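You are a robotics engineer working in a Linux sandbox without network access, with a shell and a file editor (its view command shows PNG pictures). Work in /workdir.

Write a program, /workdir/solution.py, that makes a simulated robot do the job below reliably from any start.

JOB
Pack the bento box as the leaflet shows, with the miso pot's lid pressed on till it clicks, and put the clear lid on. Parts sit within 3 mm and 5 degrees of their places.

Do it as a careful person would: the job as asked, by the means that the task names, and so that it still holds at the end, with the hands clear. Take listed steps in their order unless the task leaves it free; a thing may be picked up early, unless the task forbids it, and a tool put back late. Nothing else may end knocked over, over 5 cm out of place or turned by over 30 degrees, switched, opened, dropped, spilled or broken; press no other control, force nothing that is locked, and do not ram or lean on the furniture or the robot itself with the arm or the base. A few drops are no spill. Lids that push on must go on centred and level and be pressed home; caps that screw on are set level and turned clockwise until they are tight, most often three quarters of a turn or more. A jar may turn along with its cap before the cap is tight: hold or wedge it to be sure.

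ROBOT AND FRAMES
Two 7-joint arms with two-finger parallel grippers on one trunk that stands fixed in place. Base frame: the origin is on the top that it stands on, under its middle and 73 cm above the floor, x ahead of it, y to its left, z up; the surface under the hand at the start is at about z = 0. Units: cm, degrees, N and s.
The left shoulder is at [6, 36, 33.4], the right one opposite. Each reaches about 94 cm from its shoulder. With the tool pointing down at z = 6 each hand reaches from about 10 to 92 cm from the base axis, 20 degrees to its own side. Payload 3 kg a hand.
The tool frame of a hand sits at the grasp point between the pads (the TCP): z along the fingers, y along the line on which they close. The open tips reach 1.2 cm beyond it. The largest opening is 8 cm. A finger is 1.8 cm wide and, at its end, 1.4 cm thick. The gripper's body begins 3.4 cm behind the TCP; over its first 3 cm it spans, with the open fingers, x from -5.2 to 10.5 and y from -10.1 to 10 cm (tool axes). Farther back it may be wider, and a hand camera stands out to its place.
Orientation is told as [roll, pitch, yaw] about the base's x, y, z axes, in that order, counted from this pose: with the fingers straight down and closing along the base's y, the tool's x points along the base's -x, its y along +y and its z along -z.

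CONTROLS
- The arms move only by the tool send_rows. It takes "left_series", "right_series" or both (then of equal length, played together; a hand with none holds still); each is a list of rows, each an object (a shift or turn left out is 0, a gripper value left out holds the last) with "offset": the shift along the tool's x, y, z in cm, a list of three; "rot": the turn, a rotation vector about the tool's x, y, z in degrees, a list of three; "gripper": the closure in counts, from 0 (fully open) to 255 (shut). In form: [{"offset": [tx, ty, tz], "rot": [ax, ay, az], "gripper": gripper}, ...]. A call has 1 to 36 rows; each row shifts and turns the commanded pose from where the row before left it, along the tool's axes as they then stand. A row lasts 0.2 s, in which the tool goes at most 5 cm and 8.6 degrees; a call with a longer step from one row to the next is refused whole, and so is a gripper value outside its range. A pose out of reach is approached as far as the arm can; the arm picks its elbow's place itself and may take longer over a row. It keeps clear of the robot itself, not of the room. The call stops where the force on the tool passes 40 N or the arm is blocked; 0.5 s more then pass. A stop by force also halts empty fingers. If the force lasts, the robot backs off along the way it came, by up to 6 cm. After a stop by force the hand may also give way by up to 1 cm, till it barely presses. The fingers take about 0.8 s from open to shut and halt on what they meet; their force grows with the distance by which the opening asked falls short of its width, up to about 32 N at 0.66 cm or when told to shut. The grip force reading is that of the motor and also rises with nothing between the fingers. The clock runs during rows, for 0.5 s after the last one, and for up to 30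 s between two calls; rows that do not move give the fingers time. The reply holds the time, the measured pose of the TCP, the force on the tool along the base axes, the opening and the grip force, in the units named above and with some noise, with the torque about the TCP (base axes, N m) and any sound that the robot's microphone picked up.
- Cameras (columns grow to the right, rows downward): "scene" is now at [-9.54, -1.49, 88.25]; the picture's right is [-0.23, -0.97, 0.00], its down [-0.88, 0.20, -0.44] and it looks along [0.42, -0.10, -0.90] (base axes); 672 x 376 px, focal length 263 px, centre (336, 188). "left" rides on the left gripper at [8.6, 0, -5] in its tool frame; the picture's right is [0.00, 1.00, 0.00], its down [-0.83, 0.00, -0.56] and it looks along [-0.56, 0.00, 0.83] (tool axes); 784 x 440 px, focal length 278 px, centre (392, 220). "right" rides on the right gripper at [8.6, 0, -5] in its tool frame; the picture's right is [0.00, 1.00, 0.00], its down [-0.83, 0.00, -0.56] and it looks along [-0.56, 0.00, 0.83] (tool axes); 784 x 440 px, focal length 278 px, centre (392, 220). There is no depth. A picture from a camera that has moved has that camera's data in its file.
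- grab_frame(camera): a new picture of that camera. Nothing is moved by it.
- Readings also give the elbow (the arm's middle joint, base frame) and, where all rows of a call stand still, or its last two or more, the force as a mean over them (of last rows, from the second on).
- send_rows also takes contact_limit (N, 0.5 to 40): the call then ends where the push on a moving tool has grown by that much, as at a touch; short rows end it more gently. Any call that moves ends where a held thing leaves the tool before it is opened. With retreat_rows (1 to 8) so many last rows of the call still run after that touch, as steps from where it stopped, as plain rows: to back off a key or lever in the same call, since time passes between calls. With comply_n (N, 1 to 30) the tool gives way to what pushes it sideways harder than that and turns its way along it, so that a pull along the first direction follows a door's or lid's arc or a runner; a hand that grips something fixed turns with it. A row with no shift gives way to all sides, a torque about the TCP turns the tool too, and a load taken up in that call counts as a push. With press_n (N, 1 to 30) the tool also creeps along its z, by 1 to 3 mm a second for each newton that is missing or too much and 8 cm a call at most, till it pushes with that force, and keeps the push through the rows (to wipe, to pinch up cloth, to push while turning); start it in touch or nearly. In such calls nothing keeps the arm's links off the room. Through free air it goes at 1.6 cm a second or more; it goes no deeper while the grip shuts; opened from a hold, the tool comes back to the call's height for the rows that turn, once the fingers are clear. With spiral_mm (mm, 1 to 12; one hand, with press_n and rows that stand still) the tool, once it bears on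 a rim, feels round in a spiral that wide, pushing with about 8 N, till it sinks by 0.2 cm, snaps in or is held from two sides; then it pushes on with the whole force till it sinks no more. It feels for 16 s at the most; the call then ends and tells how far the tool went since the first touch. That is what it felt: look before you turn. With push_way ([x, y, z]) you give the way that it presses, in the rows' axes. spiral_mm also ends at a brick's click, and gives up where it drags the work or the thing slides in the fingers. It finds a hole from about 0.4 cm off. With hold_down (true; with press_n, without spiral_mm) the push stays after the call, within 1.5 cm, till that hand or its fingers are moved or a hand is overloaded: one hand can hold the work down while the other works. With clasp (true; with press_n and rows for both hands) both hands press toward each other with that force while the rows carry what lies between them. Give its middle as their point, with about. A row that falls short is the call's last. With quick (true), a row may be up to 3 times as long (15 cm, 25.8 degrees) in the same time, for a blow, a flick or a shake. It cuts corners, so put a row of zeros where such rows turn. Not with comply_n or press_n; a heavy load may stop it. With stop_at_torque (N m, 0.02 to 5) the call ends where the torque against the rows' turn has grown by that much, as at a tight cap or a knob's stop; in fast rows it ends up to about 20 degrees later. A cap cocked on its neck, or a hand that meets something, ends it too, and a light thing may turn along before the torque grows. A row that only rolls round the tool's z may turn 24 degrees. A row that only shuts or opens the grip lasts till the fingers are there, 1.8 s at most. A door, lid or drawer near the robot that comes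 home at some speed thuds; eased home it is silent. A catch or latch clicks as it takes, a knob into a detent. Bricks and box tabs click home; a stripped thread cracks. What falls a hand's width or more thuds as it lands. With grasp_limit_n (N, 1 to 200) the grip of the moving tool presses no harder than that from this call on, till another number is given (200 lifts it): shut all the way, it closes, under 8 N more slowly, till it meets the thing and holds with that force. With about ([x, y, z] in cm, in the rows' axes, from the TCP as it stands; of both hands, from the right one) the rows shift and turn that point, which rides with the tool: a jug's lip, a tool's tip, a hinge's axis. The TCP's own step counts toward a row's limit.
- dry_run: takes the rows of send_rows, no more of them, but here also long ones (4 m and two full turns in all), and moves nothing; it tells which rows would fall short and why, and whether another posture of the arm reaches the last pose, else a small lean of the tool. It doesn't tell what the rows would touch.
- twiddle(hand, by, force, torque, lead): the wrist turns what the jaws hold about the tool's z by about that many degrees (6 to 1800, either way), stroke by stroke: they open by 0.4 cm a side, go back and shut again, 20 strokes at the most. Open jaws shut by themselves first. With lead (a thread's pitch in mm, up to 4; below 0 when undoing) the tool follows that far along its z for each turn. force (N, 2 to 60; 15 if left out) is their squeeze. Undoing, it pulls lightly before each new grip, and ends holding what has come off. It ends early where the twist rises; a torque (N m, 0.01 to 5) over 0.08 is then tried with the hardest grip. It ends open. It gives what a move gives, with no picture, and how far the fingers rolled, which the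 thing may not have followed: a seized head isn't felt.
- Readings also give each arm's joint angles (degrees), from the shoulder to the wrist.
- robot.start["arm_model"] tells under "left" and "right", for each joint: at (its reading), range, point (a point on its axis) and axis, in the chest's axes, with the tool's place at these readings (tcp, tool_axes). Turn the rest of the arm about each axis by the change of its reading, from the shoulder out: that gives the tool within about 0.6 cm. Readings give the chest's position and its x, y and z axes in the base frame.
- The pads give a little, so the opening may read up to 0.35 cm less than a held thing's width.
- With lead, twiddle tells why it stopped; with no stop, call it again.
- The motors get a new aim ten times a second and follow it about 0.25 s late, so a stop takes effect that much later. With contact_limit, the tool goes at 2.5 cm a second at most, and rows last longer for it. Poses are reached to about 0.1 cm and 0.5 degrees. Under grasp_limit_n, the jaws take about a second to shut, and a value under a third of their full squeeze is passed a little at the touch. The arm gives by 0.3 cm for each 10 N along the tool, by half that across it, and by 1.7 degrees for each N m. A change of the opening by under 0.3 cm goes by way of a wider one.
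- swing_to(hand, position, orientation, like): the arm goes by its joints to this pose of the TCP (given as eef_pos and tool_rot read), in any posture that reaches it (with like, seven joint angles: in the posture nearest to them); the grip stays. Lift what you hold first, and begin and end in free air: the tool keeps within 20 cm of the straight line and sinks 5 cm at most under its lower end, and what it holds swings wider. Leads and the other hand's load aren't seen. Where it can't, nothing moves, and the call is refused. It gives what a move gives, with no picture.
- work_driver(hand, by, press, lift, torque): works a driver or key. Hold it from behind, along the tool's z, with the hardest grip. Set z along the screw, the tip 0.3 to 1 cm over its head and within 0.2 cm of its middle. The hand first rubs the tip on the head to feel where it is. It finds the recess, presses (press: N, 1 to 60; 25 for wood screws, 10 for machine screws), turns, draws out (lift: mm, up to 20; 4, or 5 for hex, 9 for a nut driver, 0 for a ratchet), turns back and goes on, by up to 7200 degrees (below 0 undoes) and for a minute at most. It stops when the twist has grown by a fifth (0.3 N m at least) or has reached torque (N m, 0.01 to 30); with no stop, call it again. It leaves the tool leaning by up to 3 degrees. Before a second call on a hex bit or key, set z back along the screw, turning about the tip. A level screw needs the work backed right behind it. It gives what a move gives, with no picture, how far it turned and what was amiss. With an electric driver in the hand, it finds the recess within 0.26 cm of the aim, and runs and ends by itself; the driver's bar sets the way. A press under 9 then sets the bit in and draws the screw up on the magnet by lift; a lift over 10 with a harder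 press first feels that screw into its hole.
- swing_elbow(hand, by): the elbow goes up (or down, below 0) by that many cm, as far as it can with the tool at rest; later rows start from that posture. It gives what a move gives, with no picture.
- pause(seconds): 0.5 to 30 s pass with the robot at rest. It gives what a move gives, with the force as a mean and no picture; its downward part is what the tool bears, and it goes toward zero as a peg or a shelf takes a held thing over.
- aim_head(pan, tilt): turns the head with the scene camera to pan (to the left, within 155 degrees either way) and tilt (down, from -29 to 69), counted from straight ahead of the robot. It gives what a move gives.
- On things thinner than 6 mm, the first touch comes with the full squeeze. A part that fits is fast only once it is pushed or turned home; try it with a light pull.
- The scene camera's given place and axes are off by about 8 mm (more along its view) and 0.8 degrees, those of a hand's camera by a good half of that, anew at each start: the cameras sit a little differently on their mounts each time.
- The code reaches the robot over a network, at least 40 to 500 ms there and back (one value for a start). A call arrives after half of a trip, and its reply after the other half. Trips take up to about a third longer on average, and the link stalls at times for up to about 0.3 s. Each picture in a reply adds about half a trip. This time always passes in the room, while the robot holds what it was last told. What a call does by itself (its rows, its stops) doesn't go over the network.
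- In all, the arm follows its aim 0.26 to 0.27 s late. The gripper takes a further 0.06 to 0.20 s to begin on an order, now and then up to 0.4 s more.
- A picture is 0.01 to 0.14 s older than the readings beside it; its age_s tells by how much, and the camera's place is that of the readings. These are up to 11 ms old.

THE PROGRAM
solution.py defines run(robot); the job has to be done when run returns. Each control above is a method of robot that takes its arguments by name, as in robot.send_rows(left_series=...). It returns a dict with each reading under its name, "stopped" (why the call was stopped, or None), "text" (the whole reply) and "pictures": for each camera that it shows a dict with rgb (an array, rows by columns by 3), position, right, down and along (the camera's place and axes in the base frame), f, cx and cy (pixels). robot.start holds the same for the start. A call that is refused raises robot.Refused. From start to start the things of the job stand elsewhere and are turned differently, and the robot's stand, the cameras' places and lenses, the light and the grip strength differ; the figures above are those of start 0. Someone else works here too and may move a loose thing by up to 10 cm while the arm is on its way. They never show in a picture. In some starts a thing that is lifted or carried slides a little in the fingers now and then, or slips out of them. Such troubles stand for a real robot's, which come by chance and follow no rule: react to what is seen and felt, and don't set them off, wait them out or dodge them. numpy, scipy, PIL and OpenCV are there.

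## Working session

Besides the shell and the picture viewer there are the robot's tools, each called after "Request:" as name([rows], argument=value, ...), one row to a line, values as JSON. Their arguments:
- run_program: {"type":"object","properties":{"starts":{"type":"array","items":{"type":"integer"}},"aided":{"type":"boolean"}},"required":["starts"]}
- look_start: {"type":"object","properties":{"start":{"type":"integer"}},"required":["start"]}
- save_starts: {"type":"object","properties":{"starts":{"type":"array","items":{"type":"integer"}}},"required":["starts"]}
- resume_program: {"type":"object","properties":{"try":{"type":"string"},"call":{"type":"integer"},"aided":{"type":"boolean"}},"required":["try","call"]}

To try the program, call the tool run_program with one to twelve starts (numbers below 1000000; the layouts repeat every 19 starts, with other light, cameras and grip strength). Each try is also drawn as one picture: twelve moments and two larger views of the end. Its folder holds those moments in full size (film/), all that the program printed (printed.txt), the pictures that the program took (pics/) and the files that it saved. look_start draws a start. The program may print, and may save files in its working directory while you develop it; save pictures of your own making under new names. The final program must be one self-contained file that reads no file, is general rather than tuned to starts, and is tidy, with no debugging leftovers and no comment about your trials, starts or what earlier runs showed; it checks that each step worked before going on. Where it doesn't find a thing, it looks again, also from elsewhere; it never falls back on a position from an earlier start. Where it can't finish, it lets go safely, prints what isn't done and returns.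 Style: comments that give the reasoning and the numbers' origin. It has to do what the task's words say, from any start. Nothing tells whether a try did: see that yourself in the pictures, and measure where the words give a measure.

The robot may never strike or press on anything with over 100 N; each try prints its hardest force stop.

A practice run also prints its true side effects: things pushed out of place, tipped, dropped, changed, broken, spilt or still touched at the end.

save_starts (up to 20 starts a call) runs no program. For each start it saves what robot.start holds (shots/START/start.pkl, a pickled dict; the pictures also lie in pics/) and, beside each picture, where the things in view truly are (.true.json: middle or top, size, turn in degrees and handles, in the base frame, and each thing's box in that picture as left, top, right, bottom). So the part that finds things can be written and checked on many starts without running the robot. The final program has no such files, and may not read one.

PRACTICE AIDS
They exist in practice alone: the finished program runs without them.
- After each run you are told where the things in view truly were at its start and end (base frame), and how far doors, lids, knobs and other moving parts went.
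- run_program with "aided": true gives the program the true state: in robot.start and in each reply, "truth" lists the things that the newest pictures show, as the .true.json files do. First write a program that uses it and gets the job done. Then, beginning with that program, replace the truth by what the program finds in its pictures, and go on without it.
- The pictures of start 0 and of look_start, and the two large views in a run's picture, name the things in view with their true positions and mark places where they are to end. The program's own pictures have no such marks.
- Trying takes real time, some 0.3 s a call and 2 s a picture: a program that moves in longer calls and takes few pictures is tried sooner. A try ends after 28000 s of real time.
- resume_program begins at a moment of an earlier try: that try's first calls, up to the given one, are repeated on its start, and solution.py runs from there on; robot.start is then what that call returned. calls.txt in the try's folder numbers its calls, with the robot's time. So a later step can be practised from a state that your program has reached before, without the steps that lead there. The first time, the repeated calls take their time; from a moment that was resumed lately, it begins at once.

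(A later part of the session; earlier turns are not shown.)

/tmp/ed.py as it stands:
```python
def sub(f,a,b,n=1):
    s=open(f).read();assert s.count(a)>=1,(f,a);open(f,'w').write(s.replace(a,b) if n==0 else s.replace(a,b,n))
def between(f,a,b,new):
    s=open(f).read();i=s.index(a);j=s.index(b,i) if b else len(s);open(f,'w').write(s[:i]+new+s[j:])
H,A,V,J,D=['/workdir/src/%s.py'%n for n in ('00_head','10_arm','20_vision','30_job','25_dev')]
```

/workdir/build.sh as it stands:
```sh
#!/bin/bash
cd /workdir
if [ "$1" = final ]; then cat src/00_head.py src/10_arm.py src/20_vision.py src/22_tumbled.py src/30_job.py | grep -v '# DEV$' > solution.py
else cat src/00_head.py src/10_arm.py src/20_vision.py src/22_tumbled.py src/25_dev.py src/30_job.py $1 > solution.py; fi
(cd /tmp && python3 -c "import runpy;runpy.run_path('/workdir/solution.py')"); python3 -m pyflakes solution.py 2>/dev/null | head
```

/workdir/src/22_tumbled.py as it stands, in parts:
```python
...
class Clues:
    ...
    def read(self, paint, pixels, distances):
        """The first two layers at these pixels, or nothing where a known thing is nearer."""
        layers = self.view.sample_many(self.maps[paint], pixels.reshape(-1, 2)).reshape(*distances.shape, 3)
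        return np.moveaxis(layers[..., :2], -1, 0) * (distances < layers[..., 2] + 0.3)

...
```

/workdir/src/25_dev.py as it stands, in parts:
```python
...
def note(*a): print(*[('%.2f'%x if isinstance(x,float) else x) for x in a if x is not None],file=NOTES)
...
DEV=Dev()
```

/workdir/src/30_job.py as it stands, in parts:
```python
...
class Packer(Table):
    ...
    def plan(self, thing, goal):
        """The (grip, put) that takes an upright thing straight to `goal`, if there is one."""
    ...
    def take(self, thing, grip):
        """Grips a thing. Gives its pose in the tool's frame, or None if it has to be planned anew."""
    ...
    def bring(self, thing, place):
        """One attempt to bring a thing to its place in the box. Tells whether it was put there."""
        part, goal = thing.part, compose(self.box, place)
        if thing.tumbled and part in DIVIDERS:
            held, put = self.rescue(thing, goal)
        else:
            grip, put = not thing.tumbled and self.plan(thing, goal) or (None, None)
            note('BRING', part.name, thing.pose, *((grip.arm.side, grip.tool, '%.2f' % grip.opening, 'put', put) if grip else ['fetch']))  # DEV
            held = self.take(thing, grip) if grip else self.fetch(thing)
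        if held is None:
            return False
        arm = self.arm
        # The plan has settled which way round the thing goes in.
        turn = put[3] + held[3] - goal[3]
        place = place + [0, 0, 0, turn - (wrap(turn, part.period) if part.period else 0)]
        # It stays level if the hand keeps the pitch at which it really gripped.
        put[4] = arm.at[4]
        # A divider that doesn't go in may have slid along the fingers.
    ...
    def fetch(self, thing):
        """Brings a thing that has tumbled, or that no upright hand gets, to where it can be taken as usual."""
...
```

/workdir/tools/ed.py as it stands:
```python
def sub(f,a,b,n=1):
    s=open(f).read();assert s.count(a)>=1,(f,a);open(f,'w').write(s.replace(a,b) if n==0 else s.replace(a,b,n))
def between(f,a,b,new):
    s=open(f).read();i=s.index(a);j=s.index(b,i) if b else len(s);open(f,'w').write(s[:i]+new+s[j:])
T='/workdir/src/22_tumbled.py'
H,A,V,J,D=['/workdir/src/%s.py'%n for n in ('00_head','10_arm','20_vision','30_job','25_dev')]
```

```bash
cd /workdir && cat src/22_tumbled.py src/25_dev.py; cat /tmp/exp_drop.py; cat tools/sum.sh tools/brief.sh
```

```text
# ------------------------------------------------------------------ seeing what has tumbled

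def loft(rings, *paints):
    """A surface through rings of points, with the colour of each strip between two of them."""
    return np.array(rings, np.float32), paints * ((len(rings) - 1) // len(paints))


def lathed(profile, *paints):
    return loft([ring(width, width, z)[::3] for width, z in profile], *paints)


def frame_ring(a, b, z, counts):
    """Points spread along a rectangle, so many on each side and on each end."""
    corners = np.array([[a, b, 0], [-a, b, 0], [-a, -b, 0], [a, -b, 0], [a, b, 0]]) / 2 + [0, 0, z]
    return np.vstack([np.linspace(p, q, count, endpoint=False)
                      for p, q, count in zip(corners, corners[1:], counts * 2)])


def bar(length, width, low, high, paint):
    """An upright plate, as sections along its length."""
    stops = np.linspace(-length / 2, length / 2, int(length / 1.7) + 1)
    sections = [(0, 0, stops[0]), *((width, high - low, x) for x in stops), (0, 0, stops[-1])]
    return loft([frame_ring(*section, (1, 4))[:, [2, 0, 1]] + [0, 0, (low + high) / 2] for section in sections], paint)


def globe(width, height, paint):
    angles = np.radians(np.arange(-90, 91, 30))
    return lathed(zip(width * np.cos(angles), height / 2 * (1 + np.sin(angles))), paint)


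def can(bottom, top, height):
    return [(0, 0), (0.6 * bottom, 0), (bottom, 0), ((bottom + top) / 2, height / 2),
            (top, height), (0.6 * top, height), (0, height)]


# Each thing's whole surface, by which it is known however it lies.
SOLIDS = {
    BOX: [loft([frame_ring(24.4 - inset, 18.4 - inset, z, (16, 12)) for inset, z in (
        (0.5, 0), (0.3, 1.6), (0.1, 3.2), (0, RIM), (0.8, RIM), (0.8, 3.3), (0.8, 1.9), (0.8, FLOOR))], 'dark')],
    SHEET: [loft([[[x, LEAN * z, z] for x in np.linspace(-21, 21, 9)] for z in np.linspace(0, 26.2, 9)], 'print')],
    LONG_DIVIDER: [bar(23.4, 0.4, 0, 3.8, 'lacquer')],
    SHORT_DIVIDER: [bar(17.4, 0.4, 0, 3.8, 'lacquer')],
    RICE: [loft([ring(width, width, y, width / 4)[1::3][::-1, [0, 2, 1]] + [0, 0, 1.5] for width, y in (
        (0, -2.45), (2.0, -2.4), (2.85, -2.0), (2.85, -1), (2.9, 0), (2.85, 1), (2.85, 2.0), (2.0, 2.4), (0, 2.45))],
        *['white'] * 3, 'black', 'black', *['white'] * 3)],
    OMELETTE: [loft([ring(3.15 * k, 4.75 * k, z, 1.17 * k)[1::3] for k, z in can(1, 1, 2.36)], 'egg')],
    GREEN_CUP: [lathed(can(3.9, 4.7, 2.05), 'green')],
    ORANGE_CUP: [lathed(can(3.9, 4.7, 2.05), 'orange')],
    MEATBALL: [globe(3.0, 2.9, 'meat')],
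    TOMATO: [globe(2.8, 2.65, 'scarlet')],
    SUSHI: [lathed(can(2.95, 2.95, 2.56), 'filling', 'white', 'black', 'black', 'white', 'filling')],
    POT: [lathed([(0, 0), (2.7, 0), (2.75, 1.0), (2.75, 1.9), (2.35, 2.58), (2.0, 2.58), (0, 2.58)],
                 *['china'] * 5, 'brown')],
    POT_LID: [lathed(can(3.06, 3.06, 1.05), 'cobalt')],
    CLEAR_LID: [loft([frame_ring(25.4 - inset, 19.4 - inset, z, (8, 6))
                      for inset, z in ((0, 0), (0, 1.3), (0.8, 1.3), (0.8, 0), (0, 0))], 'dark'),
                bar(6.0, 1.2, 1.3, 3.3, 'dark')],
}
# These look the same upside down but for the marks on one face: whether that is the upper one.
MARKED = {OMELETTE: True, SUSHI: True, POT_LID: False}
# The match above which a thing is taken to be there, if not 0.55: midway between true and false ones.
FAINT = {MEATBALL: 0.3, CLEAR_LID: 0.3, LONG_DIVIDER: 0.35, SHORT_DIVIDER: 0.35}
RANDOM = np.random.default_rng(0)


def contrast(a, b):
    """How plainly colours differ, from 0 to 1; a sixth in brightness is plain."""
    return np.minimum(np.linalg.norm(a - b, axis=-1) / (np.abs(a + b) + 0.1).sum(-1) / 0.05, 1)


class Clues:
    """What a picture has to tell about a part, once the known things are accounted for.

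    Each of its maps has three layers: how much a pixel is of the part's colour, how much
    it counts (not at all where a known thing of that colour is), and the known things' distance.
    """

    def __init__(self, view, part, known):
        self.view, faces = view, []
        for thing in known:
            for rings, paints in SOLIDS[thing.part]:
                here = placed(thing.pose, rings)
                there = np.roll(here, -1, 1)
                quads = np.stack([here[:-1], there[:-1], there[1:], here[1:]], 2)
                distances = np.linalg.norm(quads - view.position, axis=3).max(2)
                faces += [(distances[k, n], paints[k], quads[k, n])
                          for k, n in np.argwhere(((quads - view.position) @ view.axes[2]).min(2) > 1)]
        names = sorted({paint for _, paint, _ in faces})
        distance, painted = np.full_like(view.clear, 999), np.full_like(view.clear, -1)
        for far, paint, quad in sorted(faces, key=lambda face: -face[0]):
            corners = np.round(view.project(quad)).astype(np.int32)
            cv2.fillConvexPoly(distance, corners, far)
            cv2.fillConvexPoly(painted, corners, names.index(paint))
        explained = sum(view.paint(paint) * cv2.dilate(np.uint8(painted == k), np.ones((5, 5)))
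                        for k, paint in enumerate(names)).clip(0, 1)
        shares = {paint: view.paint(paint) for _, paints in SOLIDS[part] for paint in paints}
        shares['any'] = np.max(list(shares.values()), axis=0)
        self.maps = {paint: np.dstack([share * (1 - explained) * view.clear, (1 - share * explained) * view.clear,
                                       distance]).astype(np.float32) for paint, share in shares.items()}
        # Nor does an edge tell anything where a known thing has one.
        self.maps['any'][cv2.morphologyEx(painted, cv2.MORPH_GRADIENT, np.ones((5, 5))) > 0, :2] = 0
        steps = cv2.morphologyEx(view.rgb, cv2.MORPH_GRADIENT, np.ones((5, 5)))
        self.maps['edge'] = self.maps['any'].copy()
        self.maps['edge'][..., 0] *= contrast(view.rgb, view.rgb - steps)

    def read(self, paint, pixels, distances):
        """The first two layers at these pixels, or nothing where a known thing is nearer."""
        layers = self.view.sample_many(self.maps[paint], pixels.reshape(-1, 2)).reshape(*distances.shape, 3)
        return np.moveaxis(layers[..., :2], -1, 0) * (distances < layers[..., 2] + 0.3)

    def tally(self, points, paints, slack):
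        """Counts (agreeing, visible, all) for each of many placings of a loft (placing, ring, point).

        They are given first for the faces' colours, then for a step in colour within `slack` cm of the outline.
        """
        view, counts = self.view, np.zeros((2, 3, len(points)))
        distances = np.linalg.norm(points - view.position, axis=3)
        here = view.project(points).astype(np.float32)
        there = np.roll(here, -1, 2)
        up, across = there[:, 1:] - here[:, :-1], here[:, 1:] - there[:, :-1]
        areas = np.maximum(across[..., 0] * up[..., 1] - across[..., 1] * up[..., 0], 0)
        middles = (here[:, 1:] + here[:, :-1] + there[:, 1:] + there[:, :-1]) / 4
        for k, paint in enumerate(paints):
            agreeing, visible = self.read(paint, middles[:, k], (distances[:, k] + distances[:, k + 1]) / 2)
            counts[0] += (np.array([agreeing, visible, np.ones_like(visible)]) * areas[:, k]).sum(2)
        # The outline runs between the faces that are turned to the camera and the others.
        shown = (areas > 0).astype(np.int8)
        for start, end, side in ((here[:, 1:-1], there[:, 1:-1], shown[:, 1:] - shown[:, :-1]),
                                 (here[:, 1:], here[:, :-1], shown - np.roll(shown, 1, 2))):
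            on = np.nonzero(side)
            middle, step, distance = (start[on] + end[on]) / 2, end[on] - start[on], distances[:, 1:][on]
            length = np.hypot(*step.T) + 1e-6
            inward = step[:, ::-1] * [1, -1] * (side[on] * np.maximum(slack * view.focal / distance, 1) / length)[:, None]
            inner, outer = (view.sample_many(view.rgb, middle + k * inward) for k in (1, -1))
            (own, visible), (beyond, _) = (self.read('any', middle + k * inward, distance) for k in (1, -1))
            agreeing = own * contrast(inner, outer) * (1 - 0.4 * beyond)
            counts[1] += [np.bincount(on[0], weights * length, len(points)) for weights in (agreeing, visible, 1)]
        return counts


def surface(part, pose):
    return placed(pose, SOLIDS[part][0][0].reshape(-1, 3))


def about_middle(part, middle, turn):
    """The pose of a thing with its middle there and this attitude."""
    return np.append(middle - turn.apply([0, 0, part.size[2] / 2]), turn.as_euler('ZYX', degrees=True))


def rolled(part, pose, angle, axis='x'):
    return about_middle(part, middle_of(part, pose), attitude(pose) * Rotation.from_euler(axis, angle, degrees=True))


def guesses(clues, part, near, radius):
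    """Attitudes and middles of a part, strewn over the pixels of its colours."""
    large, (length, _, height) = part.large, part.size
    spots = near[:2] + RANDOM.uniform(-1, 1, (400000, 2)) * (radius + length / 2)
    spots = np.c_[spots, RANDOM.uniform(0.2, 6.0 + 2 * large, len(spots))]
    seen = np.mean([clue.read('edge' if large else 'any', clue.view.project(spots), np.zeros(len(spots)))[0]
                    for clue in clues], axis=0) ** 4 + 1e-9
    spots = RANDOM.choice(spots, 24000 if large else 4000, p=seen / seen.sum())
    if not large:
        return Rotation.random(len(spots), RANDOM), spots
    # A long thing lies nearly level (a divider on any of its sides), and the spot is anywhere on its edges.
    angles = np.c_[RANDOM.uniform(-180, 180, len(spots)), RANDOM.normal(0, 8, (len(spots), 2))]
    angles[:, 2] += 90 * (part in DIVIDERS) * RANDOM.integers(0, 2, len(spots))
    turns, points = Rotation.from_euler('ZYX', angles, degrees=True), surface(part, np.zeros(4))
    edges = points[(points[:, 2] < 0.1) | (points[:, 2] > points[:, 2].max() - 0.1)]
    middles = spots - turns.apply(RANDOM.choice(edges, len(spots)) - [0, 0, height / 2])
    within = (np.hypot(*(middles[:, :2] - near[:2]).T) < radius) & (middles[:, 2] > 0)
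    return turns[within], middles[within]


def match(clues, part, turns, middles, slack):
    """How well each of many guesses agrees with the pictures: 1 at best.

    The outline counts the more, the nearer the guesses have come; for a divider, which is
    as red as the box's floor, it alone counts. In doubt, a thing lies low.
    """
    scores, turns = [], turns.as_matrix().transpose(0, 2, 1)
    for rings, paints in SOLIDS[part]:
        points = (rings.reshape(-1, 3) - [0, 0, part.size[2] / 2]) @ turns + middles[:, None]
        counts = sum(clue.tally(points.reshape(-1, *rings.shape), paints, slack) for clue in clues)
        colour, edges = counts[:, 0] / np.maximum(counts[:, 1], 0.6 * counts[:, 2] + 1e-6)
        sunk = np.maximum(-0.15 - points[..., 2].min(1), 0)
        scores.append(edges + (0.2 + slack) * (colour - edges) * (part not in DIVIDERS) - 0.3 * sunk)
    return np.mean(scores, axis=0) - 0.03 * (middles[:, 2] - 2)


def climb(clues, part, turns, middles, free=1):
    """(match, pose) of the best guess, after all have climbed by ever smaller random steps.

    `free` scales the steps along and about the thing's own axes. The worse guesses are given up on the way.
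    """
    size = np.array(part.size)
    scores = np.concatenate([match(clues, part, turns[k:k + 1000], middles[k:k + 1000], 0.4)
                             for k in range(0, len(middles), 1000)])
    # A turn moves the thing's far ends by as much as a shift does.
    scale = np.r_[1, 1, 1, 2 / np.hypot(size[[1, 2, 0]], size[[2, 0, 1]])] * free
    for step, keep in zip(np.geomspace(0.7, 0.04, 36), np.geomspace(200, 6, 36).astype(int)):
        parents = np.argsort(-scores)[:keep]
        keep, brood = len(parents), 700 // keep + 2
        moves = RANDOM.normal(0, step * scale, (keep, brood, 6)) * (RANDOM.random((keep, brood, 6)) < 0.5)
        moves[:, 0] = 0
        moves, parents = moves.reshape(-1, 6), np.repeat(parents, brood)
        middles = middles[parents] + turns[parents].apply(moves[:, :3])
        turns = turns[parents] * Rotation.from_rotvec(moves[:, 3:])
        scores = match(clues, part, turns, middles, np.clip(step, 0.1, 0.4))
        fittest = scores.reshape(keep, brood).argmax(1) + brood * np.arange(keep)
        turns, middles, scores = turns[fittest], middles[fittest], scores[fittest]
    best = int(scores.argmax())
    return scores[best], about_middle(part, middles[best], turns[best])


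def refine(clues, part, pose, free):
    return climb(clues, part, Rotation.concatenate([attitude(pose)] * 3), np.tile(middle_of(part, pose), (3, 1)), free)


def best_pose(clues, part, near, radius):
    """(match, pose) of the likeliest way in which a part lies within `radius` of a place.

    Of the poses that have the same outline, it is the most upright, unless a divider's slot tells.
    """
    score, pose = climb(clues, part, *guesses(clues, part, near, radius))
    if part in DIVIDERS:
        slotted = by_slot(clues, part, pose)
        if slotted is not None:
            score, pose = refine(clues, part, slotted, [0, 1, 1, 1, 1, 1])
            slotted = by_slot(clues, part, pose)
        if slotted is not None:
            return score, slotted
        score *= 0.65
    if part in BALLS:
        return score, about_middle(part, middle_of(part, pose), attitude([0, 0, 0, -90]))
    angles = (0, 90, 180, 270) if part is RICE else (0, 180) if part in (*MARKED, *DIVIDERS) else (0,)
    return score, min((rolled(part, pose, angle, 'y') for angle in angles), key=tilt)


def by_slot(clues, part, pose):
    """A divider's pose set right by the slot in its middle. None if that does not show.

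    The long divider has it in its upper half, the short one in its lower half.
    """
    shifts, plainness = np.arange(-0.7, 0.7, 0.05 / part.size[0]) * part.size[0], 0
    for clue in clues:
        ray = attitude(pose).inv().apply(clue.view.position - pose[:3])
        grid = np.meshgrid([0.5, 0.8, 1.1, 1.4, 2.4, 2.7, 3.0, 3.3], shifts, indexing='ij')
        points = placed(pose, np.stack([grid[1], 0 * grid[0], grid[0]], -1))
        pixels = clue.view.project(points)
        visible = clue.read('lacquer', pixels, np.linalg.norm(points - clue.view.position, axis=2))[1]
        colours = clue.view.sample(clue.view.rgb, pixels).reshape(2, 4, -1, 3).mean(1)
        steps = (np.linalg.norm(colours - np.roll(colours, k, 1), axis=2) for k in (11, -11))
        notch = np.minimum(*steps) / (colours.sum(2).mean() + 0.1) * visible.reshape(2, 4, -1).mean(1)
        # Glare crosses both halves.
        plainness += (notch - notch[::-1]) * abs(ray[1]) / np.linalg.norm(ray) / len(clues)
    plainness = gaussian_filter1d(plainness, 3)
    # A slot comes to 0.07 or more, chance to 0.02.
    if plainness.max() < 0.04:
        return None
    upper, k = np.unravel_index(plainness.argmax(), plainness.shape)
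    pose = np.append(placed(pose, [shifts[k], 0, 0]), pose[3:])
    return rolled(part, pose, 180 * (upper != (part is LONG_DIVIDER)))


def is_marked(view, part, pose):
    """Whether the upper face shows dark lines: grains of rice, an omelette's spiral, a lid's hollow.

    These darken a tenth of it by 6 % or more; on a plain face it is under 3 %.
    """
    x, y = np.mgrid[-1.4:1.41:0.04, -1.4:1.41:0.04]
    face = placed(pose, np.stack([x, y, 0 * x + part.size[2]], -1))
    light = np.log(view.sample(view.rgb, view.project(face)).sum(2) + 0.01)
    lines = cv2.morphologyEx(light, cv2.MORPH_BLACKHAT, cv2.getStructuringElement(cv2.MORPH_ELLIPSE, (7, 7)))
    return np.percentile(lines[disc(0.8 * (part is not OMELETTE), 1.2)(x, y)], 90) > 0.04
import pickle,sys,traceback
np.set_printoptions(suppress=True,precision=2,linewidth=250)
TRACE=open('trace.txt','w',buffering=1)
NOTES=open('notes.txt','w',buffering=1)
def note(*a): print(*[('%.2f'%x if isinstance(x,float) else x) for x in a if x is not None],file=NOTES)
class Dev:
    def __init__(s): s.log=[];s.T=None;s.tag=None;s.calls=0;s.clock=0
    def wrap(s,robot):
        class R:
            Refused=robot.Refused;start=robot.start
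            def __getattr__(_,n):
                def call(**k):
                    s.calls+=1;r=getattr(robot,n)(**k);s.clock=r.get('clock',s.clock)
                    try:
                        fr=[x.name for x in traceback.extract_stack()[-8:-1] if x.name not in('_send','move','<listcomp>','<genexpr>')][-3:];me=sys._getframe(1).f_locals.get('self');me=me if isinstance(me,Arm) else me.arm;sd=me.side
                        if n=='dry_run': print(s.calls,n,sd,'/'.join(fr),r['text'][:600].replace('\n',' | '),file=TRACE)
                        elif n!='grab_frame':
                            at=np.r_[r[sd+'_eef_pos'],r[sd+'_tool_rot'][::-1]];e=at-me.aim;e[3]=wrap(e[3])
                            print(s.calls,'t%.0f'%s.clock,n[:5],sd[0],'/'.join(fr),'n%d'%len(k.get(sd+'_series',[])),'at',at.round(1),'e',e,'o%.2f'%r[sd+'_opening'],'F',np.round(r[sd+'_wrist_force'],1),'J',np.round(r[sd+'_joint angles']).astype(int),s.extra(r,300),file=TRACE)
                    except Exception as x: print(s.calls,n,'trace failed',repr(x),file=TRACE)
                    if n=='grab_frame':
                        s.T=r.get('truth');f=sys._getframe(1);P=f.f_locals['self'];a=P.arm
                        names=[x.name for x in traceback.extract_stack()[-6:-1] if x.name not in('look','look_from','look_down_on','<listcomp>','mark')]
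                        s.log.append(dict(tag=s.tag or names[-1],side=a.side,truth=s.T or [],at=a.at,opening=a.opening,holding=a.holding,mount=P.mounts.get(a.side),box=P.box,call=s.calls,colour=P.colours.get(a.side),things=[(t.part.name,t.pose.copy()) for t in P.things]));s.tag=None
                        pickle.dump(s.log,open('log.pkl','wb'));note('   [pic %d call %d t %.0f %s]'%(len(s.log)-1,s.calls,s.clock,s.log[-1]['tag']))
                    elif 'heard' in r.get('text','') or (r.get('stopped') and 'as much as was asked' not in r.get('text','')): note('   <%d>'%s.calls,s.extra(r))
                    return r
                return call
        return R()
    def extra(s,a,n=110):
        t=a['text'] if isinstance(a,dict) else a.text
        return ' | '.join(l[:n].replace('; the commanded pose is now the measured one','') for l in t.split('\n') if not l.startswith(('left','right','chest','head','clock','truth','stops so far')))
    def true(s,part,near):
        c=[t for t in s.T or [] if t['name']==part.name]
        if not c: return None,None
        t=min(c,key=lambda t:apart(t['centre'],near));return np.array([*t['centre'][:2],t['foot_top_z'][0],t['yaw']],float),t
    def error(s,part,pose):
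        p,t=s.true(part,pose)
        if p is None: return None
        e=pose-p;e[3]=wrap(e[3],part.period) if part.period else 0
        return 'err %s'%e+(' tilt %d'%t['tilt'] if t['tilt']>1 else '')
    def slide(s,arm,part,held):
        p,t=s.true(part,arm.at)
        if p is None: return None
        e=relative(arm.at[:4],p)-held;e[3]=wrap(e[3],part.period) if part.period else 0
        return 'slide %s tilt %d'%(e,t['tilt'])
    def result(s,part,pose,place,box):
        p,t=s.true(part,pose);b,_=s.true(BOX,pose)
        if p is None or b is None: return None
        b[3]=-90+wrap(b[3]+90,180);b[3]=np.clip(box[3],b[3]-.5,b[3]+.5);e=relative(b,p)-place;e[3]=wrap(e[3],part.period) if part.period else 0
        return '%s tilt %d top %.1f'%(e,t['tilt'],t['foot_top_z'][1])
    def lying(s,part,near):
        c=[t for t in s.T or [] if t['name']==part.name]
        if not c: return None
        t=min(c,key=lambda t:apart(t['centre'],near));return 'true %s yaw %d tilt %d'%(t['centre'],t['yaw'],t['tilt'])
    def mark(s,P,tag): s.tag=tag;P.look()
DEV=Dev()




class Dropped(Exception): pass
class Dropper(Packer):
    def carry(self, part, held, place, put):
        if not self.drop_now: return super().carry(part, held, place, put)
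        arm, rng = self.arm, self.rng
        height = RIM + (4.0 if part is CLEAR_LID else 1.3) - held[2]
        self.lift(height)
        tool = tool_to_put(compose(self.box, place), held, put)
        rows = arm._rows(arm.route(arm.aim, raised(tool, height), height), 1.5, 6.5)
        k = int(len(rows) * rng.uniform(*self.span)) + 1
        poses = [p.copy() for _, p in rows[:k + 3]]
        if part.size[0] < 10 and rng.random() < 0.7:
            lean = np.array([0, 0, 0, 0, rng.uniform(-30, 45), rng.uniform(-18, 18)])
            for i, p in enumerate(poses):
                p += lean * min(1, (i + 1) / k)
                p[2] += 1.5 * min(1, (i + 1) / k)
                p[:] = arm.eased(p)
        if k > 1: arm.move(*poses[:k - 1], step=1.6)
        arm.holding = False
        arm.move(*(poses[k - 1:] or [arm.aim]), step=1.6, opening=min(arm.opening + 1.0, 8))
        arm.rest(1.0)
        where = arm.at.copy()
        arm.move(np.r_[arm.aim[:2], 14, arm.aim[3], 0, 0])
        raise Dropped(where)

    def collect(self, thing, where):
        part = thing.part
        self.things.remove(thing)
        note('DROP', part.name, where)
        DEV.tag = 'search:' + part.name
        view = self.look_down_on(where, 27)
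        known = [t.pose for t in self.things if t.part is part]
        c = [t for t in DEV.T or [] if t['name'] == part.name and all(apart(t['centre'], p) > 1.0 for p in known)]
        if c:
            t = min(c, key=lambda t: apart(t['centre'], where)); spot = np.array(t['centre'][:2]) + self.rng.normal(0, 0.5, 2)
            note('   truth', t['centre'], t['yaw'], 'tilt', t['tilt'], t['foot_top_z'])
        elif part is POT_LID:
            xs, ys = np.arange(5, 56, 0.25), np.arange(-45, 45, 0.25)
            m = cv2.blur(view.from_above(view.paint('blue') * view.clear, xs, ys, 1), (9, 9))
            i, j = np.unravel_index(m.argmax(), m.shape); spot = np.array([xs[i], ys[j]])
            note('   blue', spot, m.max())
        else:
            note('   gone'); return
        self.look_round(spot, 27 if part.size[0] > 10 else 17)
        for l in DEV.log[-4:]: l['tag'] = 'round:' + part.name
        pickle.dump(DEV.log, open('log.pkl', 'wb'))
        if part.size[0] < 10 or part is CLEAR_LID:
            self.things.append(Thing(part, np.r_[spot, 0.5, c and t['yaw'] or 0], np.zeros(4) + 99))

    def find(self, thing):
        raise Trouble('no find')

    def seat(self, part):
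        return None


def run(robot):
    seed = int(abs(sum(robot.start['right_wrist_force']) * 1000 + robot.start['left_eef_pos'][0] * 100 + robot.start['right_eef_pos'][1]*100))
    robot = DEV.wrap(robot)
    P = Dropper(robot); P.rng = rng = np.random.default_rng(seed)
    P.use(P.arms['right']); P.find_box(); P.calibrate(); P.find_leaflet(); P.survey()
    packing = rng.random() < 0.25
    note('packing', packing)
    steps = LEAFLET if packing else LEAFLET[2:-1] + LEAFLET[:2] + LEAFLET[-1:]
    for part, place in steps:
        place = np.array(place, float)
        P.drop_now = part is CLEAR_LID or not packing or (part not in DIVIDERS and rng.random() < (0.35 if part in (RICE, OMELETTE, *BALLS) else 0.7)) or part in SEATS or part is POT
        P.span = (0.45, 1) if packing else (0.1, 0.9)
        if not packing and part in (RICE, *BALLS) and rng.random() < 0.5: continue
        for attempt in range(2):
            try:
                P.arm.lift_elbow()
                thing = min((t for t in P.things if t.part is part and t.place is None), key=lambda t: apart(t.pose, compose(P.box, place)))
                if P.bring(thing, place):
                    thing.place = place; break
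            except Dropped as d:
                P.collect(thing, d.args[0]); break
            except (Trouble, ValueError) as e:
                note('TROUBLE', e); break
    P.withdraw()
#!/bin/bash
# one-screen summary of a batch: events and worst true errors at the review
for d in /workdir/runs/$1_start*; do echo "== $(basename $d) $(cat $d/printed.txt 2>/dev/null | head -3)"
python3 - $d <<'P'
import sys,re,numpy as np
N=open(sys.argv[1]+'/notes.txt').read().split('\n');part='';ev=[];rev=False;res=[]
for n in N:
    if n.startswith('BRING'): part=n[6:].split(' [')[0];side=re.search(r'(left|right)',n)[1][0];ev.append((part,side,[]))
    if n.startswith('REVIEW'): rev=True;res=[];ev.append(('REVIEW','',[]))
    for k in ('LOST','MISSED','BLOCKED','PUT BACK','NO NUDGE','NUDGE','PINCH','FIND','lid touch','aside 0.','aside -','   no ','passed its limit','RIGHTING'):
        if k in n and ev: ev[-1][2].append(k.strip());break
    m=re.match(r'RESULT (.+?) (\[.*)?true \[(.*?)\] tilt (\d+)',n)
    if m and rev: v=[float(x) for x in m[3].split()];res.append((m[1],round(float(np.hypot(*v[:2])),2),abs(v[3]),int(m[4])))
print('  ','; '.join('%s(%s) %s'%(p,s,','.join(e)) for p,s,e in ev if e and e!=['lid touch']))
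if res: print('   worst',sorted(res,key=lambda r:-r[1])[:3],'turn',max(r[2] for r in res),'tilt',max(r[3] for r in res))
P
done
#!/bin/bash
for r in "$@"; do echo "== $r"; grep -E "RESULT|REVIEW|MISSED|BLOCKED|LOST|calibrated|PUT BACK|NUDGE|FIND|heard" $r/notes.txt | cut -c1-170; done
```

```bash
cd /workdir && cat > /tmp/e1.py <<'E'
exec(open('/workdir/tools/ed.py').read())
sub(J,'''            grip, put = not thing.tumbled and self.plan(thing, goal) or (None, None)
            note('BRING', part.name, thing.pose, *((grip.arm.side, grip.tool, '%.2f' % grip.opening, 'put', put) if grip else ['fetch']))  # DEV
            held = self.take(thing, grip) if grip else self.fetch(thing)
''','''            choice = None if thing.tumbled else self.plan(thing, goal)
            if not choice:
                note('BRING', part.name, thing.pose, self.arm.side, 'fetch')  # DEV
                self.fetch(thing)
                return False
            grip, put = choice
            note('BRING', part.name, thing.pose, grip.arm.side, grip.tool, '%.2f' % grip.opening, 'put', put)  # DEV
            held = self.take(thing, grip)
''',1)
E
python3 /tmp/e1.py && ./build.sh
```

```text
(no output)
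```

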